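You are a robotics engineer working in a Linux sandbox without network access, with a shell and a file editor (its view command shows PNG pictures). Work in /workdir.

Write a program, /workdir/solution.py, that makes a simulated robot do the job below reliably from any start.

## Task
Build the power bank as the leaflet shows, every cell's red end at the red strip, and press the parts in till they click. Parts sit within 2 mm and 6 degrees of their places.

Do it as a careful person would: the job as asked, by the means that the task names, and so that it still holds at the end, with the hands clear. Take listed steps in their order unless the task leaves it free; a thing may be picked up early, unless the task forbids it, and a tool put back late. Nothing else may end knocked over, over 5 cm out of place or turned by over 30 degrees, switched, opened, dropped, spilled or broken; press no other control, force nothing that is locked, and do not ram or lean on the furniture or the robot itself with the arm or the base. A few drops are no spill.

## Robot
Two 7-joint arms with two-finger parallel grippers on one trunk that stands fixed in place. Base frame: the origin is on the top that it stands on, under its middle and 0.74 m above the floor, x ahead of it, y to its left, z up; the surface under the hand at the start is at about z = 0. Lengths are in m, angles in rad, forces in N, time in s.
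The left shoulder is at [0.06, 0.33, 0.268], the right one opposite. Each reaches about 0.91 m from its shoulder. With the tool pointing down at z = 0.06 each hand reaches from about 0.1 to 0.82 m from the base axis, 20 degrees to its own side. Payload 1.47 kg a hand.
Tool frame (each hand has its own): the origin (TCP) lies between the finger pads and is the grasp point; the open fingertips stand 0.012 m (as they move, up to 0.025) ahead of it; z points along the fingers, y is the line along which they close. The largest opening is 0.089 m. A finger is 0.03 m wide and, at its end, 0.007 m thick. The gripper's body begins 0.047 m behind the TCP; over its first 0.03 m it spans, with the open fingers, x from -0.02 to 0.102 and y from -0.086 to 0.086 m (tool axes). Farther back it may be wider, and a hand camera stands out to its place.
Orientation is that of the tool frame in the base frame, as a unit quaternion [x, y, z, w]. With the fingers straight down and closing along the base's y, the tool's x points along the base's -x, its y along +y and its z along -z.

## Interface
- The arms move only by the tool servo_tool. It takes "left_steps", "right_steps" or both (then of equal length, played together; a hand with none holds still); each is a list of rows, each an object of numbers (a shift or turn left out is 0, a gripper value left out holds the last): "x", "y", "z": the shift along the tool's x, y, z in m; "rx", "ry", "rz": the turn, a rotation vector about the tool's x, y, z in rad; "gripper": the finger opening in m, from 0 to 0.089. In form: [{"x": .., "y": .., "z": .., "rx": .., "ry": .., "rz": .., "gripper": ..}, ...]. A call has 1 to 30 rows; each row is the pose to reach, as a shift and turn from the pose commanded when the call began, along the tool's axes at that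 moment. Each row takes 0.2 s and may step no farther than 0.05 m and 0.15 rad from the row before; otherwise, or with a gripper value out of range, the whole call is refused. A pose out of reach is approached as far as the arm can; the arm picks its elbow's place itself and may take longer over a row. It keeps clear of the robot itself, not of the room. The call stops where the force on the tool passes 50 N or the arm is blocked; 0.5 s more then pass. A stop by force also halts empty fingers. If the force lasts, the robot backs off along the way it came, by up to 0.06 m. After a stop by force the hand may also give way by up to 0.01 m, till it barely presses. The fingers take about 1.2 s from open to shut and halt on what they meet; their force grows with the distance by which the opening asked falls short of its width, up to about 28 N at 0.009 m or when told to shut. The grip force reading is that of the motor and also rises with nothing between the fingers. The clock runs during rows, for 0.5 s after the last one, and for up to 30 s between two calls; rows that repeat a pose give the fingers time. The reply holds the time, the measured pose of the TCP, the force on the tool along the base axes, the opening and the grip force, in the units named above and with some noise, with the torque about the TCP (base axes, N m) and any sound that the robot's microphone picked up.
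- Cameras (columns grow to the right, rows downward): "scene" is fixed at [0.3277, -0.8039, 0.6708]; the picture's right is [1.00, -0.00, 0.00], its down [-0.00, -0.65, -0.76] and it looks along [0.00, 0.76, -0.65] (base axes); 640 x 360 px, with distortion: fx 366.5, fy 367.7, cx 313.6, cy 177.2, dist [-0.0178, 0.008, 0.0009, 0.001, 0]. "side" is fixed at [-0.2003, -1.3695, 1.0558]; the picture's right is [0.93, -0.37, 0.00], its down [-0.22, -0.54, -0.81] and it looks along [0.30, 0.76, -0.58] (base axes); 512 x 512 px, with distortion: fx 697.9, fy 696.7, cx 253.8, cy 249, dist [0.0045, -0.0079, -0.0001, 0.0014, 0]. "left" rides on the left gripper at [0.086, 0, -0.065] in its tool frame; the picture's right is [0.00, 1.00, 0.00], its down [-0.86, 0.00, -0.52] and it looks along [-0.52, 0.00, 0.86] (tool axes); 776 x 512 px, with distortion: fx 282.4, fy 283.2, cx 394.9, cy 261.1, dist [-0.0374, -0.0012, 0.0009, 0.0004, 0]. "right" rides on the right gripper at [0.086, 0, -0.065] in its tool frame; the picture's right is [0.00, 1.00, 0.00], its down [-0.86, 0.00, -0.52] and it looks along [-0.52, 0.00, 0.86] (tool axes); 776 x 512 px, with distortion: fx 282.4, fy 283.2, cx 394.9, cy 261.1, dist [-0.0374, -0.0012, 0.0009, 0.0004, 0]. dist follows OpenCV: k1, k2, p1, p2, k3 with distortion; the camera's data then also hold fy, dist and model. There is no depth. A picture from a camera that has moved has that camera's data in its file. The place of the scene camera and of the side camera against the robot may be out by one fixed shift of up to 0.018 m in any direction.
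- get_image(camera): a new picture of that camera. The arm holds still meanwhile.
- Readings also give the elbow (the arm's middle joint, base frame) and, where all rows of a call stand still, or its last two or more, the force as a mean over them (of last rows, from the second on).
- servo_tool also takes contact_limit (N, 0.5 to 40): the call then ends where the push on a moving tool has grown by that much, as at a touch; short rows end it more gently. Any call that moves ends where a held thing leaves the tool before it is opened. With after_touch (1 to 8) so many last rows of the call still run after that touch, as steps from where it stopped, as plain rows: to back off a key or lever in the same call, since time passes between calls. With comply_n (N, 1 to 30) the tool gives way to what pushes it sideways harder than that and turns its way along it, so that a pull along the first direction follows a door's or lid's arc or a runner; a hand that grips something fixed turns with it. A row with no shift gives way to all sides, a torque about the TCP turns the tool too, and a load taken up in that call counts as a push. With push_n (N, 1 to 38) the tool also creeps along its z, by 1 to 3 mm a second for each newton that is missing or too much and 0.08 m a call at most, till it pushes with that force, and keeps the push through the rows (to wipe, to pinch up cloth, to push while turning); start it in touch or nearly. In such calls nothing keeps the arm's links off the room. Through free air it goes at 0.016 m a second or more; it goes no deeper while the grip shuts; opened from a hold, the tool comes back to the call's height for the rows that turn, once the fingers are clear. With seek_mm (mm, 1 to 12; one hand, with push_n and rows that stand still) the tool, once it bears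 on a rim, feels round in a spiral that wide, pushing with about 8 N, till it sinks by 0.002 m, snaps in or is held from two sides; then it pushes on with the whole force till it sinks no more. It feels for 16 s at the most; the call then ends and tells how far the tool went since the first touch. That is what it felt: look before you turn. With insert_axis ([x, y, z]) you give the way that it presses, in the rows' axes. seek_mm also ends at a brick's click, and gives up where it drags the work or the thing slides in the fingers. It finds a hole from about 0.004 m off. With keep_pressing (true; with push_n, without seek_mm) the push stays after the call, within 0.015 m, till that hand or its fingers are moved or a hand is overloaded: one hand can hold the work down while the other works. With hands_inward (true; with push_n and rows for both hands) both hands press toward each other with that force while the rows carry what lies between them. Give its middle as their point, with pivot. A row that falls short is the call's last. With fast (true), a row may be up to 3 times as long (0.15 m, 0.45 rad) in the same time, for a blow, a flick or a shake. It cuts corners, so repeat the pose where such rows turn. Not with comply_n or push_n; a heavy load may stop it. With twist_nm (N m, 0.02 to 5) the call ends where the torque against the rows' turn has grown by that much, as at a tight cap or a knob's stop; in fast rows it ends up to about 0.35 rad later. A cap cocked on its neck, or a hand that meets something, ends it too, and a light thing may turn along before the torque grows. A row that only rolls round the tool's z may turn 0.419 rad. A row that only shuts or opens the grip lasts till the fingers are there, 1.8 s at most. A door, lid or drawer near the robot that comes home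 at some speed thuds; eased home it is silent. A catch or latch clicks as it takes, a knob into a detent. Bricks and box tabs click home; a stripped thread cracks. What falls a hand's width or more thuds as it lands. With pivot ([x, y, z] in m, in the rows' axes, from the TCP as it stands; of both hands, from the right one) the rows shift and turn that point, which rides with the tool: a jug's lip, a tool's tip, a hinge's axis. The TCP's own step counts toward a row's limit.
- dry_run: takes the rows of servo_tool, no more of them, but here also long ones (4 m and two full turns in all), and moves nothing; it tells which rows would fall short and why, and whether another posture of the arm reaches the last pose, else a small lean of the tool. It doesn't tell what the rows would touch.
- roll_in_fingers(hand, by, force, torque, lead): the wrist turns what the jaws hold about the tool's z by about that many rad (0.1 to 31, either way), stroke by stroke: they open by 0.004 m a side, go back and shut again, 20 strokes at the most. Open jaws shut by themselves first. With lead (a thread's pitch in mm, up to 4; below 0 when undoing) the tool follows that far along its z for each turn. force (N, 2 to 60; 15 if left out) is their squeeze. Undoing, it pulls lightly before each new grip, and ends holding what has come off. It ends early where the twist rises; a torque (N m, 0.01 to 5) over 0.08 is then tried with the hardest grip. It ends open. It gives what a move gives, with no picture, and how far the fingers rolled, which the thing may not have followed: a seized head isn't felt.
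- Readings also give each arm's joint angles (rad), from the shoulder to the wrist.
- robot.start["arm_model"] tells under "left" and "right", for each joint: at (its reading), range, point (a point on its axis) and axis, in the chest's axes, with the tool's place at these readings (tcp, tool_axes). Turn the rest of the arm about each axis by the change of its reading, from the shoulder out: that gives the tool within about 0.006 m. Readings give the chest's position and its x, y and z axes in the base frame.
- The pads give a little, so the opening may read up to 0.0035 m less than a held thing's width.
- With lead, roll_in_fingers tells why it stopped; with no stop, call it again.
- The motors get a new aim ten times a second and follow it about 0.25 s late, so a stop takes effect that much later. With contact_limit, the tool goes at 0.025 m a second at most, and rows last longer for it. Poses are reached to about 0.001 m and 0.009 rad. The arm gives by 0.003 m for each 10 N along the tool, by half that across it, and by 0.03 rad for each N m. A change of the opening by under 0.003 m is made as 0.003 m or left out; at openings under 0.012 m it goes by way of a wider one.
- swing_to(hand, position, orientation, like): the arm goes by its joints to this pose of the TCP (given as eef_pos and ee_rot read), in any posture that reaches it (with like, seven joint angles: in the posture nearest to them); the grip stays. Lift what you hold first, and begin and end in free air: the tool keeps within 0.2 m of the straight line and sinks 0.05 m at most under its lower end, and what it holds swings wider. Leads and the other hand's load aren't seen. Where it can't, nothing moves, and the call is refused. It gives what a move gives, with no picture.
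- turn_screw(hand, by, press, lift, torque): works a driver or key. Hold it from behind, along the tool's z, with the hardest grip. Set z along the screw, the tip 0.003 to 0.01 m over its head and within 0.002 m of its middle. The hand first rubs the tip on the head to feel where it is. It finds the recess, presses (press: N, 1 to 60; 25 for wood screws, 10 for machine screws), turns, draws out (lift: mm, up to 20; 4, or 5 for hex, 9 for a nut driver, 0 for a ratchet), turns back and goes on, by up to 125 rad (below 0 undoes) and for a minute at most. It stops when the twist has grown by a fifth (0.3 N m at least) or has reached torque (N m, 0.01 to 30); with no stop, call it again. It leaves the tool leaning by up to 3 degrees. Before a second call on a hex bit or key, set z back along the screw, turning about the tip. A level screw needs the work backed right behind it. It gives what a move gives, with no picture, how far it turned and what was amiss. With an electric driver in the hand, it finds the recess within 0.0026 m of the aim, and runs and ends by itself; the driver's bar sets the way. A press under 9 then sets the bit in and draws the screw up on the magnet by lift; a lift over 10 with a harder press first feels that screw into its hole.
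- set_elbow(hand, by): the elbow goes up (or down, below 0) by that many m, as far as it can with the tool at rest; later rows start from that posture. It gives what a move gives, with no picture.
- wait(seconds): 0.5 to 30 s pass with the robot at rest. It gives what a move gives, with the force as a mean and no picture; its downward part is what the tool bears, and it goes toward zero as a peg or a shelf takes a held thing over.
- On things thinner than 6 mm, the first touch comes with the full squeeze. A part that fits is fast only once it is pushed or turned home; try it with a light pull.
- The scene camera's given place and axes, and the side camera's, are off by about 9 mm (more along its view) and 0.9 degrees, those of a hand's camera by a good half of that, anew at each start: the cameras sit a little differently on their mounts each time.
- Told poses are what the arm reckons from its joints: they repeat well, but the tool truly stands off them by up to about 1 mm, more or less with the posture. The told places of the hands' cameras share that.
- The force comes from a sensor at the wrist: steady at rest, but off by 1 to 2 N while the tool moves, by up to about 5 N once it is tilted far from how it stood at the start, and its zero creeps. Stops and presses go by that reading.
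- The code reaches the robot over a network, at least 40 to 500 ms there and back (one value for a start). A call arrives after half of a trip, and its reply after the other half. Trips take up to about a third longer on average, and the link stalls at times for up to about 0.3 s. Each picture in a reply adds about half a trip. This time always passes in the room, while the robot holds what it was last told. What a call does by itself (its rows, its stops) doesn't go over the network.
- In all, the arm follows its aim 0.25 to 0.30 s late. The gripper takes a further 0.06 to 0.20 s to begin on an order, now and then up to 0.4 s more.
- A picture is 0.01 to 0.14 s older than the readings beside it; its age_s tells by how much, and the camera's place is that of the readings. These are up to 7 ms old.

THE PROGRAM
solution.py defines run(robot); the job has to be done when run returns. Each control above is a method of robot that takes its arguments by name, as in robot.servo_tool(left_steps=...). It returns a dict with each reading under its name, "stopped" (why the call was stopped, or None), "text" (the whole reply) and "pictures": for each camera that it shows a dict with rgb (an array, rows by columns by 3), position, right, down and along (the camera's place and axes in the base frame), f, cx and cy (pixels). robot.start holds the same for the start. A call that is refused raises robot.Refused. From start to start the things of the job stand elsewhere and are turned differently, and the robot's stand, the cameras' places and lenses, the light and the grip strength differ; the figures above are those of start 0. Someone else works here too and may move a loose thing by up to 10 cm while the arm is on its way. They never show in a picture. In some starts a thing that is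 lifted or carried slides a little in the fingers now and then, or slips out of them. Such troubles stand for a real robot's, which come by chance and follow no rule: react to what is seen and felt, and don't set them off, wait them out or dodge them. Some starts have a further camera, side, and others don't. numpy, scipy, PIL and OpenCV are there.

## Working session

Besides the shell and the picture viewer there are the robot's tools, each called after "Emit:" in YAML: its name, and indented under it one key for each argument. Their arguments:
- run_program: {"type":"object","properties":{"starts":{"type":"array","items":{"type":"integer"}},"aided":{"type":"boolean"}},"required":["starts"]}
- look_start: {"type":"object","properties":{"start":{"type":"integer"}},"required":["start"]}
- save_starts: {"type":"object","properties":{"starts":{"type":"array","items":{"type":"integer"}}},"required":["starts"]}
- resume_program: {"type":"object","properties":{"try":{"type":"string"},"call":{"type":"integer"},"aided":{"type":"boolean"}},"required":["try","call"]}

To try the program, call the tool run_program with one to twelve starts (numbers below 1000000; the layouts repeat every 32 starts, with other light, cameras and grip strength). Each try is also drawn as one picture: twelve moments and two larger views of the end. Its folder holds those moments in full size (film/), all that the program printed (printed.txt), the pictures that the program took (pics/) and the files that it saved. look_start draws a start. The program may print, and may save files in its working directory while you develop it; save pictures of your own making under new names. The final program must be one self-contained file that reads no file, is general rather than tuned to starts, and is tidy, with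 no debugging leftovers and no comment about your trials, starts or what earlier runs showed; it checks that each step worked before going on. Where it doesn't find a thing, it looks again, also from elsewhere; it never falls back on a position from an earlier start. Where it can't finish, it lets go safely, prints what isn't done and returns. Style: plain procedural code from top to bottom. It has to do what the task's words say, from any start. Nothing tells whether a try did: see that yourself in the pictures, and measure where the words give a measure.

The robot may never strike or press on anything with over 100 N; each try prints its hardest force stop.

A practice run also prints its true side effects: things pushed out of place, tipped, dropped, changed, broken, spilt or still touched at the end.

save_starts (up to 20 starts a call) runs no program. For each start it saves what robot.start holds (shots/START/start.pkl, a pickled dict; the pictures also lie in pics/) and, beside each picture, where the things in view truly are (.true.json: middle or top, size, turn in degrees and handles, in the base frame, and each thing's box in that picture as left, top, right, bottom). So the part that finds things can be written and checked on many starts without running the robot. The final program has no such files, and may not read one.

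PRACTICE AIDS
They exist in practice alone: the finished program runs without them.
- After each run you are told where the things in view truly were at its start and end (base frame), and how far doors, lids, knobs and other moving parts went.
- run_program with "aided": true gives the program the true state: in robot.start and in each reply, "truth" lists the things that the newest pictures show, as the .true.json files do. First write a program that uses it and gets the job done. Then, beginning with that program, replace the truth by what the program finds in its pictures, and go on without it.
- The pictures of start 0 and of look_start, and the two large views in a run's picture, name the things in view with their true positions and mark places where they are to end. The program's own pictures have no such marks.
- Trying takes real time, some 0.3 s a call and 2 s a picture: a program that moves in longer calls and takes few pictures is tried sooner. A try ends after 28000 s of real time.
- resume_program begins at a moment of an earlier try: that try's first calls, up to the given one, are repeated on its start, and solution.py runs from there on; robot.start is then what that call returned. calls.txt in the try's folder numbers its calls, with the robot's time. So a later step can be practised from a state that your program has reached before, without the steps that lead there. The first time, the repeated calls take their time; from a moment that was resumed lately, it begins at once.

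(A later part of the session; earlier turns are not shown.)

```bash
cd /workdir && cat src/c_see.py src/d_case.py src/e_fit.py
```

```text
# ---------------------------------------------------------------- pictures

# Hue and its tolerance in degrees, least and most saturation, least and most brightness against the table.
PAINTS = {
    "red": (355, 13, 0.33, 2, 0.15, 9),
    "orange": (18, 14, 0.3, 2, 0.2, 9),
    "wood": (32, 12, 0.2, 0.62, 0.2, 9),
    "yellow": (51, 11, 0.35, 2, 0.3, 9),
    "green": (147, 25, 0.25, 2, 0.2, 9),
    "purple": (265, 25, 0.38, 2, 0.15, 9),
    "navy": (226, 11, 0.35, 2, 0.1, 0.65),
    "white": (0, 999, -1, 0.35, 0.5, 9),
    "grey": (0, 999, -1, 0.32, 0.18, 9),
    "dark": (0, 999, -1, 0.4, -1, 0.6),
}


def share_of(paint, colours):
    """How much each pixel looks like the paint, from 0 to 1."""
    middle, tolerance, *limits = PAINTS[paint]
    hue, saturation, brightness = cv2.split(cv2.cvtColor(colours, cv2.COLOR_RGB2HSV))
    margins = [(tolerance - np.abs((hue - middle + 180) % 360 - 180)) / (0.6 * tolerance),
               (saturation - limits[0]) / 0.15, (limits[1] - saturation) / 0.15,
               (brightness - limits[2]) / 0.15, (limits[3] - brightness) / 0.15]
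    return np.clip(np.min(margins, axis=0) + 0.5, 0, 1)


def take_view(hand):
    picture = world["robot"].get_image(camera=hand)["pictures"][hand]
    told = np.eye(4)
    told[:3] = np.column_stack([picture[key] for key in ("right", "down", "along", "position")])
    return {"hand": hand, "rgb": picture["rgb"], "told": told, "tool": measured(hand), "gap": opening(hand),
            "focal": np.array([picture["f"], picture["fy"]]), "centre": np.array([picture["cx"], picture["cy"]]),
            "dist": np.array(picture["dist"], float)}


def colours_of(view):
    return view["rgb"].astype(np.float32) / world["table colour"][view["hand"]]


def camera_of(view):
    mount = world["mount"][view["hand"]]
    return view["told"] @ pose(mount[:3], mount[3:])


def project(view, points, camera=None):
    local = apply(inverse(camera_of(view) if camera is None else camera), points)
    x, y = (np.clip(local[..., k] / np.maximum(local[..., 2], 1e-4), -1.8, 1.8) for k in (0, 1))
    k1, k2, p1, p2, k3 = view["dist"]
    square = x * x + y * y
    gain = 1 + square * (k1 + square * (k2 + square * k3))
    bent = np.stack([x * gain + 2 * p1 * x * y + p2 * (square + 2 * x * x),
                     y * gain + 2 * p2 * x * y + p1 * (square + 2 * y * y)], -1)
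    return bent * view["focal"] + view["centre"]


def sample(image, pixels):
    return cv2.remap(image, pixels.astype(np.float32), None, cv2.INTER_LINEAR)


def blot(mask, view, points):
    cv2.fillConvexPoly(mask, cv2.convexHull(np.round(project(view, points)).astype(np.int32)), 0)


def unhidden(view, margin=1.5 * MM):
    """1 where the picture shows the room, 0 where it shows the gripper."""
    mask = np.ones(view["rgb"].shape[:2], np.float32)
    inner, tip, wide = view["gap"] / 2 - margin, tip_reach(view["gap"]) + margin, 0.015 + margin
    for side in (-1, 1):
        outer = inner + 2 * margin
        finger = np.r_[corners((-wide, wide), (side * inner, side * (outer + 0.008)), [tip]),
                       corners((-wide, wide), (side * inner, side * (outer + 0.014)), [tip - 0.04])]
        knuckle = corners((-wide, wide), (side * inner, side * (outer + 0.03)), (tip - 0.036, tip - 0.07))
        blot(mask, view, apply(view["tool"], finger))
        blot(mask, view, apply(view["tool"], knuckle))
    blot(mask, view, apply(view["tool"], corners([0.03], (-0.07, 0, 0.07), (-0.044 + margin, -0.07))))
    return mask


def grid(frame, half_size, step):
    xs, ys = (np.arange(-round(half / step), round(half / step) + 1) * step for half in half_size)
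    return apply(frame, np.stack([*np.meshgrid(xs, ys), np.zeros((len(ys), len(xs)))], -1))


def table_colour(views):
    """The table is grey and fills most of the working area: that gives a camera's colour cast and brightness."""
    points = grid(flat(0.28, 0, 0, 0), (0.2, 0.5), 0.008)
    pixels = [sample(view["rgb"], project(view, points))[sample(unhidden(view, 0.008), project(view, points)) > 0.9]
              for view in views]
    logs = np.log(np.concatenate(pixels) + 1.0)
    logs = logs[logs.min(1) > np.log(45)]
    tint = logs - logs.mean(1, keepdims=True)
    cast = np.zeros(3)
    for tolerance in (0.25, 0.12, 0.06):
        near = np.abs(tint - cast).max(1) < tolerance
        cast = np.median(tint[near], axis=0)
    return np.exp(cast + np.median(logs[near].mean(1))).astype(np.float32)


def paint_maps(views, points, paints):
    """The share of each paint at the points, as a mean over the views that counts near and steep ones most."""
    sums, total = np.zeros((len(paints), *points.shape[:2]), np.float32), 1e-3
    for view in views:
        pixels, offset = project(view, points), camera_of(view)[:3, 3] - points
        weight = sample(unhidden(view, 0.004), pixels) * (offset[..., 2] / (offset ** 2).sum(-1)) ** 2
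        colours = sample(colours_of(view), pixels)
        sums += [weight * share_of(paint, colours) for paint in paints]
        total = total + weight
    return (sums / total).astype(np.float32)


def top_view_kernel(thing, paint, yaw, extent):
    """Weights that give the paint's mean share on the thing, turned by the yaw, less its share round it."""
    local = grid(flat(0, 0, 0, -yaw), (extent, extent), thing["grain"] * MM)[..., :2] / MM
    box = lambda half, centre: np.clip((half - np.abs(local - centre)) / thing["grain"] + 0.5, 0, 1).prod(-1)
    shape = np.zeros(local.shape[:2])
    for patch_paint, half, centre in thing["top view"]:
        shape += box(half, centre) * ((patch_paint == paint) - shape)
    rest = box(np.add(thing["half size"], 8), 0) - shape
    thin = min(thing["half size"]) < 3
    return (shape / shape.sum() - (1.8 if thin else 1) * rest / rest.sum()).astype(np.float32)


def find(name, views, middle, half_size, count=1, taken=(), yaws=None):
    """Slides and turns the thing's top view over an area; gives its likeliest poses outside the things already taken."""
    thing = THINGS[name]
    step, extent = thing["grain"] * MM, (np.hypot(*thing["half size"]) + 12) * MM
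    paints = sorted({patch[0] for patch in thing["top view"]} & set(PAINTS))
    points = grid(flat(*middle, 0, 0), np.add(half_size, extent), step)
    if yaws is None:
        yaws = np.linspace(0, 2 * np.pi, 8 * int(np.clip(0.5 * extent / step, 4, 15)), endpoint=False)
        yaws = yaws[:len(yaws) // 2] if "alike" in thing else yaws
    best, best_rest = np.full(points.shape[:2], -9.0), np.zeros((*points.shape[:2], 2))
    for height in thing["heights"]:
        maps = paint_maps(views, points + (0, 0, (height - thing.get("below", 0)) * MM), paints)
        for yaw in yaws:
            score = np.mean([cv2.filter2D(shares, -1, top_view_kernel(thing, paint, yaw, extent), borderType=cv2.BORDER_CONSTANT)
                             for paint, shares in zip(paints, maps)], axis=0)
            best_rest[score > best] = height * MM, yaw
            best = np.maximum(best, score)
    best[(np.abs(points[..., :2] - middle) > half_size).any(-1)] = -9
    found, taken = [], list(taken)
    while len(found) < count:
        for other, place in taken:
            best[(np.abs(apply(inverse(place), points)[..., :2]) / MM < np.add(THINGS[other]["half size"], 6)).all(-1)] = -9
        at = np.unravel_index(best.argmax(), best.shape)
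        if best[at] < thing["least score"]:
            break
        found.append(flat(*points[at][:2], *best_rest[at]))
        note_score(name, best[at], found[-1])
        taken = [(name, found[-1])]
    return found


# ---------------------------------------------------------------- the case

# Printed marks on the case's floor and the screws of its jig, in mm in the case's frame.
MARKS = ([("plus", x, 22, 14.3) for x in BAYS] + [("minus", x, -22, 14.3) for x in BAYS]
         + [("screw", x, y, 12.3) for x in (-60, 60) for y in (-51, 51)])
MARK_PLACES = np.array([mark[1:] for mark in MARKS]) * MM


def sight_marks(view, case, reach, clear):
    """Looks for the marks near where this pose of the case has them; gives their numbers and pixels."""
    step = 0.4 * MM
    plane = raised(case, 0.015)
    points = grid(plane, (0.125, 0.08), step)
    pixels = project(view, points)
    logs, seen = np.log(sample(colours_of(view), pixels) + 0.06), sample(clear, pixels)
    x, y = np.abs(grid(np.eye(4), (5.6 * MM, 5.6 * MM), step)[..., :2] / MM).transpose(2, 0, 1)
    stroke = np.clip(np.minimum(4.1 - x, 1.1 - y) / 0.4 + 0.5, 0, 1)
    looks = {"plus": (logs[..., 0] - logs[..., 1], np.maximum(stroke, stroke.T)),
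             "minus": (logs.mean(-1), stroke[6:-6]),
             "screw": (logs[..., 2], np.clip((3.5 - np.hypot(x, y)) / 0.4 + 0.5, 0, 1))}
    matches = {}
    for kind, (channel, shape) in looks.items():
        shape = cv2.GaussianBlur(shape.astype(np.float32), (0, 0), 1.0)
        match = np.nan_to_num(cv2.matchTemplate(channel, shape, cv2.TM_CCOEFF_NORMED))
        match = np.pad(match, [(size // 2, size // 2) for size in shape.shape])
        matches[kind] = np.clip(match, 0, 1) * (cv2.erode(seen, np.ones((21, 21))) > 0.9)
    eye = apply(inverse(plane), camera_of(view)[:3, 3])
    rays = MARK_PLACES - [0, 0, 0.015] - eye
    expected = np.round((eye - rays * eye[2] / rays[:, 2:])[:, 1::-1] / step).astype(int) + np.array(seen.shape) // 2
    window = lambda image, at, half: image[at[0] - half:at[0] + half + 1, at[1] - half:at[1] + half + 1]
    peak = lambda image: np.array(np.unravel_index(image.argmax(), image.shape)) - image.shape[0] // 2
    votes = {kind: cv2.dilate(match ** 4, np.ones((7, 7))) + 0.1 * match ** 4 for kind, match in matches.items()}
    expected += peak(sum(window(votes[mark[0]], at, int(reach / step)) for mark, at in zip(MARKS, expected)))
    numbers, places = [], []
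    for number, (mark, at) in enumerate(zip(MARKS, expected)):
        near = window(matches[mark[0]], at + peak(window(matches[mark[0]], at, 7)), 1)
        if near[1, 1] > 0.78 and near[1, 1] == near.max() and near.min() > 0:
            at = at + peak(window(matches[mark[0]], at, 7))
            fine = [0.5 * (a - c) / (a - 2 * b + c - 1e-9) for a, b, c in (near[1], near[:, 1])]
            numbers.append(number)
            places.append(points[at[0], at[1]] + plane[:3, :2] @ fine * step)
    return numbers, project(view, np.reshape(places, (-1, 3)))


def fit_case(view, case, reach, clear=None):
    """The pose of the case as this one view has it, and the marks that agree with it."""
    clear = unhidden(view) if clear is None else clear
    numbers, pixels = sight_marks(view, case, reach, clear)
    moved = lambda change: case @ pose(change[:3], change[3:])
    misses = lambda change: project(view, apply(moved(change), MARK_PLACES[numbers])) - pixels
    doubt = np.array([2, 2, 0.12, 0.4, 0.4, 2.5]) * reach
    change = least_squares(lambda x: np.r_[misses(x).ravel() / 0.3, x / doubt], np.zeros(6), loss="soft_l1", x_scale=doubt).x
    good = np.linalg.norm(misses(change), axis=1) < 1.2
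    return moved(change), np.array(numbers, int)[good], pixels[good]


def calibrate(hand, sightings, case):
    """Solves for the camera's true place on its mount and for the case; each view may be a little off besides."""
    def misses(x):
        places, result = apply(flat(x[6], x[7], 0, x[8]), MARK_PLACES), [x[:3] / 0.01, x[3:6] / 0.01]
        for (view, numbers, pixels), slack in zip(sightings, x[9:].reshape(-1, 6)):
            camera = view["told"] @ pose(x[:3] + slack[:3], x[3:6] + slack[3:])
            result += [(project(view, places[numbers], camera) - pixels).ravel() / 0.2, slack[:3] / 0.0004, slack[3:] / 0.001]
        return np.concatenate(result)

    first = np.r_[world["mount"][hand], case[:2, 3], yaw_of(case), np.zeros(6 * len(sightings))]
    x = least_squares(misses, first, loss="soft_l1", x_scale=MM).x
    world["mount"][hand] = x[:6]
    return flat(x[6], x[7], 0, x[8])


# ---------------------------------------------------------------- fine places of the parts

def cell_edges(eye):
    """A cell's flanks as seen from the eye, its far end and the border of its red end."""
    toward = np.arctan2(eye[0], eye[2])
    spread = np.arccos(min(CELL_RADIUS / np.hypot(eye[0], eye[2]), 1))
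    outward = lambda angle: np.array([np.sin(angle), 0, np.cos(angle)])
    edges = [("green", CELL_RADIUS * outward(toward + side * spread) + (0, y, 0), outward(toward + side * spread))
             for side in (-1, 1) for y in np.linspace(-29, 21, 14)]
    for angle in toward + np.linspace(-0.8, 0.8, 6):
        edges.append(("red", CELL_RADIUS * outward(angle) + (0, 24.1, 0), (0, -1, 0)))
        edges.append(("green", CELL_RADIUS * outward(angle) + (0, -32.5, 0), (0, -1, 0)))
    return edges


def rim_edges(name):
    edges = []
    for tint, half, centre in THINGS[name]["rims"]:
        for axis in (0, 1):
            along = half[1 - axis] - min(1.5, 0.5 * half[1 - axis])
            for side in (-1, 1):
                for offset in np.linspace(-along, along, int(np.clip(along, 4, 14))):
                    point, normal = np.r_[centre, 0.0], np.zeros(3)
                    point[axis] += side * half[axis]
                    point[1 - axis] += offset
                    normal[axis] = side
                    edges.append((tint, point, normal))
    return edges


def contrast(colours, tints, pixels, normals):
    """How much more of its tint each edge point has a pixel inside than a pixel outside."""
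    inside, outside = (sample(colours, pixels + side * normals) for side in (-1, 1))
    return ((inside - outside) * tints).sum(-1) / ((inside + outside).mean(-1) + 0.25)


def fit_edges(name, views, guess, frame, search, doubt, margin=1.5 * MM):
    """Moves the part from the guess till its edges lie on those in the views.

    search and doubt give, for shifts and turns about the frame's axes, how far to try and how far the guess
    may be off. Gives the pose and the share of the edge points in sight that agree with it.
    """
    moved = lambda change: frame @ pose(change[:3], change[3:6]) @ inverse(frame) @ guess
    seen = []
    for view in views:
        eye = apply(inverse(guess), camera_of(view)[:3, 3]) / MM
        tints, points, normals = zip(*(cell_edges(eye) if name == "cell" else rim_edges(name)))
        points, normals = np.array(points) * MM, np.array(normals, float)
        pixels, ahead = (project(view, apply(guess, points + shift * normals)) for shift in (0, MM))
        along = np.cross(normals, [0, 0, 1]) if name != "cell" else np.where(normals[:, 1:2] == 0, [0, 1, 0], np.cross(points, [0, 1, 0]) * 100)
        tangent = project(view, apply(guess, points + MM * along)) - pixels
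        across = tangent[:, ::-1] * [1, -1] / np.linalg.norm(tangent, axis=1, keepdims=True)
        across *= np.sign((across * (ahead - pixels)).sum(1, keepdims=True))
        clear = sample(unhidden(view, margin), pixels[None])[0] > 0.99
        if clear.any():
            colours = cv2.GaussianBlur(colours_of(view), (0, 0), 0.6)
            seen.append((view, colours, np.array([TINTS[tint] for tint in tints])[clear], points[clear], across[clear]))
    if not seen:
        return guess, 0.0

    lever = max(THINGS[name]["half size"]) * MM
    steps = [0.8 * MM] * 3 + [0.8 * MM / lever] * 3
    ranges = [np.arange(-int(span / step), int(span / step) + 1) * step for span, step in zip(search, steps)]
    changes = np.stack(np.meshgrid(*ranges), -1).reshape(-1, 6)
    turns = Rotation.from_rotvec(changes[:, 3:]).as_matrix()
    score = -0.02 * ((changes / np.maximum(doubt, search)) ** 2).sum(1)
    for view, colours, tints, points, across in seen:
        tried = apply(inverse(frame) @ guess, points) @ turns.transpose(0, 2, 1) + changes[:, None, :3]
        score += np.tanh(contrast(colours, tints, project(view, apply(frame, tried)), 1.3 * across) / 0.2).sum(1) / 3
    change = changes[score.argmax()]

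    # Further unknowns: how far blur moves all edges outward, and a shift of each view but the last,
    # as the arm's own errors change with its pose.
    offsets = np.arange(-3, 3.01, 0.25)
    unknowns = np.r_[change, np.zeros(1 + 3 * len(seen))]
    scale = np.r_[doubt, 1.0, np.full(3 * len(seen) - 3, 0.15 * MM), np.full(3, 1e-6)]
    edge_pixels = lambda x: [project(view, apply(moved(x), points) + slack)
                             for (view, _, _, points, _), slack in zip(seen, x[7:].reshape(-1, 3))]
    for _ in range(2):
        targets = []
        for pixels, (_, colours, tints, _, across) in zip(edge_pixels(unknowns), seen):
            profile = contrast(colours, tints, pixels + offsets[:, None, None] * across, across)
            strength = profile.max(0)
            crest = np.maximum(profile - 0.7 * strength, 0) + 1e-9
            sharp = (strength > 0.04) & (np.abs(offsets[profile.argmax(0)]) < 3)
            targets.append(((pixels * across).sum(1) + offsets @ crest / crest.sum(0), sharp))
        misses = lambda x: np.concatenate([((pixels * sight[4]).sum(1) + x[6] - target)[sharp]
                                           for pixels, sight, (target, sharp) in zip(edge_pixels(x), seen, targets)])
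        unknowns = least_squares(lambda x: np.r_[misses(x) / 1.2, x / scale], unknowns, loss="soft_l1", x_scale=scale).x
    note_fit(name, seen, targets, moved(unknowns))
    return moved(unknowns), (np.abs(misses(unknowns)) < 1.3).sum() / sum(len(sharp) for _, sharp in targets)


def fit_resting(name, views, guess, heights):
    half_size, loosely = THINGS[name]["half size"], name in ("cell", "cover")
    tilt, lengthwise = 0.015 if loosely else 0.003, (16 if half_size[0] > 80 else 6) * MM
    search = [lengthwise, 6 * MM, 0, 0, 0, 3 / max(half_size)]
    doubt = np.array([lengthwise, 6 * MM, (3 if loosely else 1.5) * MM, tilt, 1e-4 if name == "cell" else tilt, 0.2])
    guesses = [flat(*guess[:2, 3], height * MM, yaw_of(guess)) for height in heights]
    place, support = max((fit_edges(name, views, guess, guess, search, doubt) for guess in guesses), key=lambda fit: fit[1])
    return flat(*place[:3, 3], yaw_of(place)), support
```

```bash
cd /workdir && cat src/e_loc.py src/f_look.py
```

```text
# ---------------------------------------------------------------- parts that lie any way up

FACES = [(axis, side) for axis in range(3) for side in (-1, 1)]


def spread(half, most):
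    count = int(np.clip(half / 2.5, 1, most))
    return ((np.arange(count) + 0.5) / count * 2 - 1) * half


def painted_points(name):
    """Points on the part's faces: their places, normals and paints."""
    boxes, found = THINGS[name]["body"], []
    for number, (paint, half, centre) in enumerate(boxes):
        for axis, side in () if not paint else FACES if half[2] else FACES[-1:]:
            offsets = [[side * size] if k == axis else spread(size, 5) for k, size in enumerate(half)]
            for point in corners(*offsets) + centre:
                inside = lambda others, slack: any((np.abs(point - middle) < np.add(size, slack)).all() for _, size, middle in others)
                if not (inside(boxes[number + 1:], 0.05) or inside(boxes[:1], -0.15)):
                    found.append((point * MM, np.eye(3)[axis] * side, paint))
    return map(np.array, zip(*found))


def outline_points(name):
    """Points on the part's edges, and the normals of the two faces that meet there."""
    _, half, centre = THINGS[name]["body"][0]
    found = []
    for first, second in itertools.combinations(FACES, 2):
        if first[0] != second[0]:
            normals = [np.eye(3)[axis] * side for axis, side in (first, second)]
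            along = 3 - first[0] - second[0]
            found += [((centre + sum(normals) * half + np.eye(3)[along] * offset) * MM, *normals) for offset in spread(half[along], 9)]
    return map(np.array, zip(*found))


def likeness_of(name, views, width):
    """Gives a function that rates poses of the part by the paints on its faces and the contrast across its outline.

    With a width of 1 mm for that outline any clear contrast counts alike; with less, the strongest counts most.
    """
    points, normals, paints = painted_points(name)
    rim, first, second = outline_points(name)
    kinds, shift = list(dict.fromkeys(paints)), (first + second) * width * MM
    layers = []
    for view in views:
        colours = cv2.GaussianBlur(colours_of(view), (0, 0), 0.8 * width)
        shares = [np.abs(kind.startswith("not ") - share_of(kind.replace("not ", ""), colours)).astype(np.float32) for kind in kinds]
        layers.append((np.log(colours + 0.1), unhidden(view, 0.003), shares))

    def likeness(places):
        sums, weights = np.zeros((2, len(places), len(kinds) + 2))
        for view, (logs, clear, shares) in zip(views, layers):
            eye = ((camera_of(view)[:3, 3] - places[:, :3, 3])[:, None] @ places[:, :3, :3])[:, 0]
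            turns = places[:, :3, :3]
            if name == "cell":
                spins = Rotation.from_rotvec(np.arctan2(eye[:, :1], eye[:, 2:]) * (0, 1, 0)).as_matrix()
                turns, eye = turns @ spins, (eye[:, None] @ spins)[:, 0]
            seen = lambda local: project(view, local @ turns.transpose(0, 2, 1) + places[:, None, :3, 3])
            for k, kind in enumerate(kinds):
                pixels = seen(points[paints == kind])
                facing = eye @ normals[paints == kind].T / np.linalg.norm(eye, axis=1, keepdims=True)
                weight = np.maximum(facing - 0.15, 0) * sample(clear, pixels)
                sums[:, k] += (weight * sample(shares[k], pixels)).sum(1)
                weights[:, k] += weight.sum(1)
            inner, outer = seen(rim - shift), seen(rim + shift)
            weight = ((eye @ first.T - (rim * first).sum(1)) * (eye @ second.T - (rim * second).sum(1)) < 0) * sample(clear, outer)
            step = ((sample(logs, inner) - sample(logs, outer)) ** 2).sum(-1)
            sums[:, -2] += (weight * (step / (step + 0.02) if width == 1 else np.tanh(np.sqrt(step) / 0.6))).sum(1)
            sums[:, -1] += (weight * (sample(shares[0], inner) - sample(shares[0], outer))).sum(1)
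            weights[:, -2:] += weight.sum(1, keepdims=True)
        weights[:, -2:] = np.maximum(weights[:, -2:], 0.8 * len(rim))
        means = (sums + 0.15) / (weights + 0.5)
        return 0.25 * means[:, :-2].mean(1) + 0.1 * means[:, 0] + 0.45 * means[:, -2] + 0.2 * means[:, -1]

    return likeness


def intrusion(name, places, things):
    """The share of the part that these poses put into the table or into one of the things."""
    _, half, centre = THINGS[name]["body"][0]
    inner = np.maximum(np.subtract(half, 2.5), 0)
    core = (corners(*[np.linspace(-size, size, 1 + int(size > 0) + 3 * int(size > 20)) for size in inner]) + centre) * MM
    core = core @ places[:, :3, :3].transpose(0, 2, 1) + places[:, None, :3, 3]
    within = (core[..., 2] < 0) | (core[..., 0] > world["front"] + 0.115)
    for other, place in things:
        _, half, centre = THINGS[other]["body"][0]
        within |= (np.abs(apply(inverse(place), core) / MM - centre) < np.add(half, 1)).all(-1)
    return within.mean(1)


def first_guesses(name, views, near, half, paint, count, random):
    """Poses that put this paint of the part where the views show such paint next to an edge."""
    points, _, paints = painted_points(name)
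    spots = np.concatenate([grid(flat(*near[:2, 3], height * MM, 0), (half, half), 2.5 * MM) for height in range(3, 46, 6)])
    evidence, total = 0, 0.5
    for view in views:
        colours = cv2.GaussianBlur(colours_of(view), (0, 0), 0.8)
        step = cv2.morphologyEx(np.log(colours + 0.1), cv2.MORPH_GRADIENT, np.ones((5, 5))).max(-1)
        pixels, clear = project(view, spots), unhidden(view, 0.003)
        evidence += sample((share_of(paint, colours) * step / (step + 0.15) * clear).astype(np.float32), pixels)
        total += sample(clear, pixels)
    spots, odds = spots.reshape(-1, 3), (evidence / total).ravel().astype(float) ** 6 + 1e-12
    odds *= spots[:, 0] < world["front"] + 0.11
    for other, place in known_things():
        _, size, centre = THINGS[other]["body"][0]
        odds[(np.abs(apply(inverse(place), spots) / MM - centre) < np.add(size, 5)).all(-1)] *= 1e-3
    odds /= 1 + (np.linalg.norm(spots[:, :2] - near[:2, 3], axis=1) / 0.06) ** 2
    upward = np.array(THINGS[name]["body"][0][1])[[2, 2, 1, 1, 0, 0]]
    rests = np.array([(0, 0, 0), (2, 0, 0), (1, 0, 0), (-1, 0, 0), (0, 1, 0), (0, -1, 0)]) * np.pi / 2
    likely = (upward < 15) / upward * [2, 1, 1, 1, 1, 1]
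    yaws = yaw_of(near) + random.normal(size=(count, 1)) * random.choice([0.25, 2], (count, 1))
    turns = (Rotation.from_rotvec(random.normal(size=(count, 3)) * 0.1) * Rotation.from_rotvec(yaws * (0, 0, 1))
             * Rotation.from_rotvec(random.choice(rests, count, p=likely / likely.sum())))
    return many_poses(random.choice(spots, count, p=odds / odds.sum()) - turns.apply(random.choice(points[paints == paint], count)), turns)


def many_poses(places, turns):
    poses = np.tile(np.eye(4), (len(places), 1, 1))
    poses[:, :3, :3], poses[:, :3, 3] = turns.as_matrix(), places
    return poses


def improve(name, places, likeness, stages, random):
    """Lets the best poses try random changes, stage by stage fewer poses and smaller changes."""
    _, size, centre = THINGS[name]["body"][0]
    levers = np.sqrt(np.sum(np.square(size)) - np.square(size))
    things = known_things()
    askew = lambda some: np.minimum(np.arccos(np.abs(some[:, 2, :3]).max(1).clip(0, 1)), 0.3) * (name != "cell")
    rate = lambda poses: np.concatenate([likeness(some) - 0.6 * intrusion(name, some, things) - 0.17 * askew(some)
                                         for some in np.array_split(poses, len(poses) // 300 + 1)])
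    scores = rate(places)
    for keep, brood, rounds, step in stages:
        best = np.argsort(-scores)[:keep]
        places, scores = places[best], scores[best]
        for _ in range(rounds):
            change = random.standard_t(3, (keep * brood, 6)) * step * (random.random((keep * brood, 6)) < 0.5)
            turns = Rotation.from_rotvec(change[:, 3:] / levers)
            shifts = change[:, :3] * np.maximum(np.divide(size, 25), 1) + centre - turns.apply(centre)
            tried = np.repeat(places, brood, 0) @ many_poses(shifts * MM, turns)
            rated = rate(tried).reshape(keep, brood)
            better = rated.max(1) > scores
            places[better] = tried.reshape(keep, brood, 4, 4)[np.arange(keep), rated.argmax(1)][better]
            scores = np.maximum(scores, rated.max(1))
    return places[scores.argmax()], scores.max()


def locate(name, views, near, half):
    """Searches round a pose for a part that may lie any way up; gives its best pose and how good that is."""
    random = np.random.default_rng(len(views))
    likeness, stages = likeness_of(name, views, 1), ((800, 2, 5, 3), (200, 4, 10, 2.5), (40, 12, 12, 1.5), (6, 50, 10, 0.7))
    place, score = max((improve(name, first_guesses(name, views, near, half, box[0], 8000, random), likeness, stages, random)
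                        for box in (THINGS[name]["body"][0], THINGS[name]["body"][-1])), key=lambda found: found[1])
    place, _ = improve(name, np.array([place] * 8), likeness_of(name, views, 0.6), ((8, 40, 12, 0.7), (2, 100, 10, 0.3)), random)
    return place, score


def roughness(views, place, side):
    """How rough this side of a strip looks along its middle; 1 is between plain and set with contacts, or unseen."""
    face = place @ pose((0, side * 2 * MM, -8.5 * MM), (-side * np.pi / 2, 0, 0))
    points, found = grid(face, (0.075, 0.004), 0.5 * MM), [(0.3, 1.0)]
    for view in views:
        eye, pixels = apply(inverse(face), camera_of(view)[:3, 3]), project(view, points)
        clear = sample(unhidden(view, 0.006), pixels) > 0.99
        logs = np.log(sample(colours_of(view), pixels).mean(-1) + 0.1)
        if clear.mean() > 0.5:
            found.append((eye[2] / np.linalg.norm(eye), np.abs(logs - cv2.blur(logs, (15, 1)))[clear].mean() / 0.02))
    return max(found)[1]


def way_round(name, place, views, before, turns=None):
    """Of the poses that look alike: an upright one, or else the one that is least turned from the pose before."""
    thing = THINGS[name]
    if name == "cell":
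        return place @ pose(turn=(0, np.arctan2(place[2, 0], place[2, 2]), 0))
    middle = pose((0, 0, -thing["depth"] / 2 * MM))
    poses = [place @ middle @ turn @ inverse(middle) for turn in turns or ALIKE_TURNS[:thing.get("alike", 1)]]
    if "contacts" in thing:
        poses = sorted(poses, key=lambda other: roughness(views, other, thing["contacts"]))[2:]
    return min(poses, key=lambda other: (other[2, 2] < 0.8, np.linalg.norm(turn_of(inverse(before) @ other))))


# ---------------------------------------------------------------- looking round

def survey(radius=0.33, height=0.32, bearings=(-1.1, -0.35, 0.4, 1.2)):
    views = []
    for hand in sorted(HANDS, key=world["parked"].get):
        for bearing in sorted(bearings, reverse=world["parked"][hand]):
            travel(hand, from_polar(hand, radius, bearing * OUTER_SIDE[hand], height, 0.0, lean_in=-0.1), 0.089)
            views.append(take_view(hand))
    world["survey"] = views


def view_from_above(hand, point, height, twist):
    radius, bearing = to_polar(hand, pointing_down(min(point[0], world["front"]), point[1], 0, 0), 0)[:2]
    travel(hand, from_polar(hand, np.clip(radius, 0.26, 0.66), np.clip(bearing, -1.9, 1.9), height, twist), 0.089)
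    return take_view(hand)


def look_at_case(hand, jig):
    """Views the case from all sides, which also calibrates this hand's camera; tells whether that worked."""
    sightings, case = [], None
    for twist, height, along in ((0, 0.2, 0), (-2.3, 0.13, 0), (-0.8, 0.11, 0), (0, 0.12, -0.07), (0, 0.12, 0.07),
                                 (0.8, 0.13, 0), (2.3, 0.11, 0)):
        view = view_from_above(hand, apply(jig, (along, 0, 0)), height, twist)
        if case is None:
            seen = find("jig", [view], jig[:2, 3], (0.03, 0.03), yaws=yaw_of(jig) + np.radians(np.arange(-6, 7)))
            guesses = [flat(*place[:2, 3], 0, yaw_of(place) + turn) for place in seen for turn in (0, np.pi)]
        else:
            guesses = [case]
        fits = [fit_case(view, fit_case(view, guess, 0.014)[0], 0.003) for guess in guesses]
        for place, numbers, pixels in sorted(fits, key=lambda fit: -len(fit[1]))[:1]:
            if len(numbers) >= 9:
                sightings.append((view, numbers, pixels))
                case = world["case"][hand] = calibrate(hand, sightings, place)
    note("case", hand, [len(s[1]) for s in sightings], None if case is None else np.r_[case[:2, 3] * 1000, np.degrees(yaw_of(case))])
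    return len(sightings) >= 3


def find_case():
    for radius, height in ((0.33, 0.32), (0.30, 0.24)):
        survey(radius, height)
        world["table colour"] = {hand: table_colour([view for view in world["survey"] if view["hand"] == hand]) for hand in HANDS}
        for jig in find("jig", world["survey"], (0.28, 0), (0.2, 0.5)):
            world["front"] = jig[0, 3] + 0.08
            if all([look_at_case(hand, jig) for hand in HANDS[::-1]]):
                world["jig"] = ("jig", raised(world["case"]["left"], jig[2, 3]))
                return True
    return False


def as_supplied(name, place, before):
    """Of a part that looks alike both ways round from above, takes the way that is nearer to the pose before."""
    against = np.cos(yaw_of(place) - yaw_of(before)) < 0
    return place @ flat(0, 0, 0, np.pi) if "alike" in THINGS[name] and against else place


def find_loose_parts():
    world["loose"] = []
    for name in filter(open_seats, THINGS):
        found = find(name, world["survey"], (0.26, 0), (0.25, 0.8), len(open_seats(name)), [world["jig"]] + world["loose"])
        world["loose"] += [(name, as_supplied(name, place, world["jig"][1])) for place in found]


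def look_closely(name, views, before):
    """Renews what is known of such parts round this pose, and farther round if none is there; tells whether it saw one."""
    middle, known = before[:2, 3], world["loose"]
    for half in (0.035, 0.13):
        world["loose"] = [part for part in known if part[0] != name or np.abs(part[1][:2, 3] - middle).max() > half - 0.005]
        count = max(len(open_seats(name)) - sum(other == name for other, _ in world["loose"]), 1)
        fits = [fit_resting(name, views, place, THINGS[name]["heights"])
                for place in find(name, views, middle, (half, half), count, [world["jig"]] + world["loose"])]
        note_close(name, half, fits)
        found = [(name, as_supplied(name, place, before)) for place, support in fits if support > 0.55]
        world["loose"] += found
        if found:
            return True
    world["loose"] = [part for part in known if part[1] is not before]
    return False


def look_round(name, before):
    """Views a place from four sides and searches it for a part that lies any way up; tells whether it found one."""
    thing, near = THINGS[name], before
    world["last place"][name] = before
    for _ in range(3):
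        hand = min(HANDS, key=lambda hand: abs(np.linalg.norm(near[:2, 3] - SHOULDER[hand]) - 0.4) + 0.1 * world["parked"][hand])
        views = [view_from_above(hand, near[:3, 3], 0.12, twist) for twist in (-2.3, -0.8, 0.8, 2.3)]
        place, likeness = locate(name, views, near, 0.16)
        note_located(name, place, likeness)
        if likeness < thing["least likeness"] - 0.08:
            return False
        if np.linalg.norm(place[:2, 3] - near[:2, 3]) < 0.06:
            break
        near = place
    if likeness < thing["least likeness"]:
        return False
    place = way_round(name, place, views, before)
    if upright(place):
        fine, support = fit_resting(name, views, place, [place[2, 3] / MM])
        note_close(name, 0, [(fine, support)])
        place = fine if support > 0.6 and distance(fine, place) < 0.02 else place
    world["located"], world["unmeasured"] = (name, place), thing.get("alike") == 8
    world["loose"].append(world["located"])
    return True


def search_again(name, number):
    """Looks over the whole table from new places, then round where the part was last, then into the case."""
    survey(*[(0.33, 0.32), (0.30, 0.22), (0.38, 0.26)][number])
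    find_loose_parts()
    before = world["last place"].get(name, world["jig"][1])
    if sum(other == name for other, _ in world["loose"]) < len(open_seats(name)):
        spots = [pose((0.1 * number * np.cos(turn), 0.1 * number * np.sin(turn), 0)) @ before for turn in (0, 2.1, -2.1)]
        any(look_round(name, spot) for spot in spots[:3 if number else 1] + [world["jig"][1]])
        world["last place"][name] = before
```

```bash
cd /workdir && cat src/g_plan.py
```

```text
# ---------------------------------------------------------------- choosing a grasp

GRIPPER_BODY = np.r_[corners([0.105], (-0.03, 0.03), [-0.05]), corners((-0.02, 0.02), (-0.065, 0.065), [-0.047])]
FINGER_PLAY = 0.006


def lowest_fingertip(tool, width):
    outer = width / 2 + FINGER_PLAY + 0.007
    return apply(tool, corners((-0.015, 0.015), (-outer, outer), [tip_reach(width)]))[:, 2].min()


def tip_offset(hand, tool):
    return apply(tool, (0, 0, 0.025))[:2] - SHOULDER[hand]


def least_radius(hand, tool):
    """About how near to the arm's foot the fingertips get with the tool turned like this."""
    _, _, _, twist, _, lean_in = to_polar(hand, tool, 0)
    return 0.165 - 0.15 * lean_in + 0.03 * max(-np.cos(twist), 0)


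def awkwardness(hand, tool, margin=0.0):
    """0 where the arm reaches the pose with ease, more where it may not, infinite where it is not to try."""
    radius = np.linalg.norm(tip_offset(hand, tool))
    short, body = least_radius(hand, tool) + margin - radius, apply(tool, GRIPPER_BODY)
    by_trunk = np.linalg.norm(body[:, :2], axis=1).min() < 0.06
    to_other_arm = np.linalg.norm(body[:, :2] - SHOULDER[other_hand(hand)], axis=1).min()
    if short > 0.03 or radius > 0.72 or by_trunk or to_other_arm < 0.07 or posture_for(hand, [tool]) is None:
        return np.inf
    into_leaflet = (body[:, 0] - 0.4 * body[:, 2]).max() - world["front"] - 0.11
    return (max(short, 0) / 0.01 + max(radius - 0.5, 0) / 0.1 + max(into_leaflet, 0) / 0.005
            + 8 * (to_other_arm < 0.15) + 0.2 * (not suits(hand, tool, 0)))


def obstacles(part):
    """Points on the case and on the other things near this part."""
    points = [apply(world["case"]["left"], grid(flat((x0 + x1) / 2, side * (y0 + y1) / 2, top, 0), ((x1 - x0) / 2, (y1 - y0) / 2),
                                                min(x1 - x0, y1 - y0, 8) / 2) * MM)
              for x0, x1, y0, y1, top in CASE_BLOCKS for side in (-1, 1)]
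    for name, place in [other for other in known_things() if other is not part]:
        thing = THINGS[name]
        top = grid(np.eye(4), thing["half size"], min(4, *thing["half size"]))
        if name == "cell":
            top[..., 2] = np.sqrt(np.maximum(CELL_RADIUS ** 2 - top[..., 0] ** 2, 0))
            points.append(apply(place, top * MM))
        else:
            points += [apply(place, (top + (0, 0, height)) * MM) for height in (0, -thing["depth"])]
        if name == "cover":
            points.append(apply(place, grid(flat(0, 0, thing["peak"], 0), (44, 8), 4) * MM))
    points = np.concatenate([some.reshape(-1, 3) for some in points])
    return np.r_[points[np.linalg.norm(points - part[1][:3, 3], axis=1) < 0.2], [(0, 0, -1)]]


def clearance(tool, width, points):
    """How far the points are from the room that the open fingers and the gripper's body sweep on their way in."""
    x, y, z = apply(inverse(tool), points).T
    behind = tip_reach(width) - z
    fingers = np.max([np.abs(x) - 0.015, np.abs(y) - width / 2 - FINGER_PLAY - 0.0075 - 0.15 * behind, -behind], axis=0)
    body = np.max([np.abs(x - 0.041) - 0.063, np.abs(y) - 0.07, z + 0.045], axis=0)
    return min(fingers.min(), body.min())


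def usual_holds(name):
    """The part's own grips from above, also slid along the fingers and leant."""
    thing, holds = THINGS[name], []
    for heading, width, depth, rim, drawback in thing["grips"]:
        by_ends = name == "cell" and heading == ALONG_X
        slides = (0, -7, 7) if by_ends else (0, -12, 12, -22, 22) if name == "cell" else (0,)
        pitches = (0,) if by_ends or max(thing["half size"]) > 40 else (0, -8, 8, -16, 16, -23, 23)
        spins = (0, -8, 8, -16, 16, -23, 23) if name == "cell" else (0,)
        for flip, slide, pitch, spin in itertools.product((0, np.pi), slides, pitches, spins):
            tips = pointing_down(thing.get("grip shift", 0) * MM * (heading == ALONG_X), 0, -depth * MM, heading + flip)
            grasp = tips @ pose((slide * MM, 0, 0), (0, np.radians(pitch), 0)) @ pose((0, 0, -tip_reach(width * MM)))
            holds.append({"cost": drawback + (abs(pitch) + abs(spin)) / 12 + abs(slide) / 15, "grasp": grasp,
                          "spin": np.radians(spin), "width": width * MM, "rim": rim, "thin": depth > thing["depth"] - 2})
    return holds


def other_holds(name):
    """Grips across any two faces of a part, from any side."""
    half, holds = np.array([*THINGS[name]["half size"], THINGS[name]["depth"] / 2]), []
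    for across, inward, beside in itertools.permutations(range(3)):
        reach = half[beside]
        slides = [0] + [0.5 * reach, 0.75 * reach, reach + 6, reach + 11.5] * int(reach > 3)
        bites = [6, 3.5] if half[inward] > 3.5 else [2 * half[inward] - 0.7]
        for side, flip, slide, bite in itertools.product((-1, 1), (-1, 1), {*slides, *np.negative(slides)}, bites):
            grasp, width, overlap = np.eye(4), 2 * half[across] * MM, reach + 15 - abs(slide)
            grasp[:3, 1], grasp[:3, 2] = flip * np.eye(3)[across], side * np.eye(3)[inward]
            grasp[:3, 0] = np.cross(grasp[:3, 1], grasp[:3, 2])
            grasp[:3, 3] = apply(grasp, (slide, 0, bite - half[inward] - tip_reach(width) / MM)) * MM - (0, 0, half[2] * MM)
            cost = 3 + abs(slide) / 40 + (overlap < 10) + 2 * (overlap < 5) + (bite < bites[0])
            if width < 0.06:
                holds.append({"cost": cost, "grasp": grasp, "spin": 0, "width": width, "rim": None, "thin": len(bites) == 1})
    return holds


def holds_for(name):
    if name not in world["holds"]:
        holds = usual_holds(name) + ([] if name in ("cell", "cover") else other_holds(name))
        world["holds"][name] = sorted(holds, key=lambda hold: hold["cost"])
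    return world["holds"][name]


def gripper_points(hold):
    inner, tip = hold["width"] / 2, tip_reach(hold["width"])
    fingers = corners(np.linspace(-0.015, 0.015, 7), (-inner - 0.008, -inner, inner, inner + 0.008), tip - np.arange(0, 0.07, 0.005))
    body = corners(np.linspace(-0.03, 0.112, 7), np.linspace(-0.09, 0.09, 7), (-0.04, -0.08, -0.12))
    return apply(hold["grasp"], np.r_[fingers, body])


def second_hold(name, first):
    """The best hold from above for the other hand while this one lasts, and its cost."""
    if "second" not in first:
        first["second"] = (np.inf, None)
        for hold in holds_for(name):
            if hold["grasp"][2, 2] < -0.999 and hold["cost"] < first["second"][0]:
                room = min(clearance(one["grasp"], one["width"], gripper_points(other)) for one, other in ((hold, first), (first, hold)))
                cost = hold["cost"] + max(4 - room / MM, 0)
                if room > 0.9 * MM and cost < first["second"][0]:
                    first["second"] = (cost, hold)
    return first["second"]


def was_refused(hand, posture, tool):
    return any((hand, posture) == refusal[:2] and distance(tool, refusal[2]) < 0.025 for refusal in world["refused"])


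def hover_over(hand, tool, back):
    """The pose from which the camera has the grasp in the middle of its picture, moved off the arm's foot if need be."""
    hover = tool @ pose((0, 0, -back))
    out = tip_offset(hand, hover)
    short = max(least_radius(hand, hover) + 0.02, 0.19) - np.linalg.norm(out)
    return pose(np.r_[out / np.linalg.norm(out) * max(short, 0), 0]) @ hover


def plans_with(hand, part, hold, tool, seat):
    """The ways for this arm to take the part with this tool pose: straight to its seat, or to set it down first."""
    name, place = part
    hover, seated = hover_over(hand, tool, 0.12 if name == "cover" else 0.085), world["case"][hand] @ seat @ hold["grasp"]
    fits_in = hold["rim"] is not None and (upright(place) or name in ("cell", "bar", "cover"))
    for posture in (0, 1, -1):
        if all(suits(hand, spot, posture) for spot in (tool, hover)) and not was_refused(hand, posture, tool):
            detour = awkwardness(hand, seated) if fits_in and suits(hand, seated, posture) else np.inf
            direct = detour < 6 and not was_refused(hand, posture, seated)
            cost = (detour if direct else 6) + 0.5 * (posture != world["posture"][hand]) + 0.05 * abs(posture)
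            yield {"cost": cost + 2 * (posture != 0 and hold["grasp"][2, 2] > -0.8), "hand": hand, "posture": posture,
                   "part": part, "hold": hold, "tool": tool, "hover": hover, "seated": seated, "direct": direct,
                   "held": inverse(hold["grasp"]), "gap": hold["width"] + 2 * FINGER_PLAY}


def choose_grasp(name, seat):
    """The best part, hand and hold to fill this seat; a part that has fallen comes first."""
    best = {"cost": np.inf}
    for part in [part for part in world["loose"] if part[0] == name]:
        place, others, located = part[1], obstacles(part), part is world["located"]
        ground = np.clip(box_corners(*part)[:, 2].min(), 0, 4 * MM)
        for hold in holds_for(name):
            cost, width = hold["cost"] + 20 * (not located), hold["width"]
            if cost >= best["cost"]:
                break
            tool = place @ pose(turn=(0, hold["spin"], 0)) @ hold["grasp"]
            too_low = ground + MM - lowest_fingertip(tool, width)
            if tool[2, 2] > -0.75 or too_low > (5 if hold["thin"] else 2) * MM:
                continue
            cost += max(too_low / MM - 2, 0) + 1.5 * max(2 - clearance(tool, width, others) / MM, 0)
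            cost += 15 * (located and world["unmeasured"] and width < 18 * MM)
            if hold["grasp"][2, 2] > -0.8 and cost < best["cost"]:
                cost += second_hold(name, hold)[0]
            for hand in HANDS:
                effort = cost + 0.3 * min(distance(world["aim"][hand], tool) / 0.15, 3)
                effort += awkwardness(hand, tool) if effort < best["cost"] else 0
                for plan in plans_with(hand, part, hold, raised(tool, max(too_low, 0)), seat) if effort < best["cost"] else ():
                    best = min(best, dict(plan, cost=plan["cost"] + effort), key=lambda plan: plan["cost"])
    return best if best["cost"] < np.inf else None


def free_spots(plan):
    """Poses for setting the held part down upright on bare table, the best first."""
    hand, name, step = plan["hand"], plan["part"][0], 0.006
    points = grid(flat(0.28, 0, 0, 0), (0.24, 0.48), step)
    bare = (paint_maps(world["survey"], points, ["white"])[0] > 0.6) & (points[..., 0] < world["front"] + 0.11)
    for other, place in [world["jig"]] + world["loose"]:
        bare &= (np.abs(apply(inverse(place), points)[..., :2]) / MM > np.maximum(THINGS[other]["half size"], 15)).any(-1)
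    room = cv2.distanceTransform(np.pad(bare, 1).astype(np.uint8), cv2.DIST_L2, 5)[1:-1, 1:-1] * step
    footprint, spots = grid(np.eye(4), THINGS[name]["half size"], min(THINGS[name]["half size"])) * MM, []
    for point in points[::4, ::4][room[::4, ::4] > 0.03]:
        for turn in (0, np.pi / 2, -np.pi / 2, np.pi):
            spot = flat(*point[:2], THINGS[name]["depth"] * MM, yaw_of(world["jig"][1]) + 0.95 * turn)
            space, tool = sample(room, (apply(spot, footprint) - points[0, 0])[..., :2] / step).min(), spot @ inverse(plan["held"])
            if space > 0.012 and np.linalg.norm(point) > 0.17 and suits(hand, tool, plan["posture"]):
                cost = awkwardness(hand, tool, 0.08) + max(0.04 - space, 0) / 0.005
                spots.append((cost + 0.4 * abs(turn) + 3 * np.linalg.norm(point - world["jig"][1][:3, 3]), spot))
    return [spot for cost, spot in sorted(spots, key=lambda spot: spot[0]) if cost < np.inf]


def meeting_poses(plan, second):
    """Poses of both tools for handing the part over beyond the case, each hand from its own side, the best first."""
    giver, taker = plan["hand"], other_hand(plan["hand"])
    grasps, middle = (inverse(plan["held"]), second["grasp"]), (0, 0, -THINGS[plan["part"][0]]["depth"] / 2 * MM)
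    onward = Rotation.align_vectors([(0, OUTER_SIDE[taker], 0)], [grasps[0][:3, 2] - grasps[1][:3, 2]])[0].as_rotvec()
    choices = []
    for roll, swivel in itertools.product(np.arange(16) * np.pi / 8, (0, -0.35, 0.35)):
        place = flat(world["front"] + 0.02, 0, 0, swivel) @ pose(turn=(0, roll, 0)) @ pose(turn=onward) @ inverse(pose(middle))
        bodies = np.concatenate([apply(place @ grasp, GRIPPER_BODY) for grasp in grasps] + [box_corners(plan["part"][0], place)])
        tools = [raised(place, 0.075 - bodies[:, 2].min()) @ grasp for grasp in grasps]
        if max(tool[2, 2] for tool in tools) < 0.1 and suits(giver, tools[0], plan["posture"]) and suits(taker, tools[1], 0):
            twists = [to_polar(hand, tool, 0)[3] for hand, tool in zip((giver, taker), tools)]
            choices.append((2 * (tools[0][2, 2] + tools[1][2, 2]) + abs(swivel) + 0.1 * np.square(twists).sum(), tools))
    return [tools for _, tools in sorted(choices, key=lambda choice: choice[0])]
```

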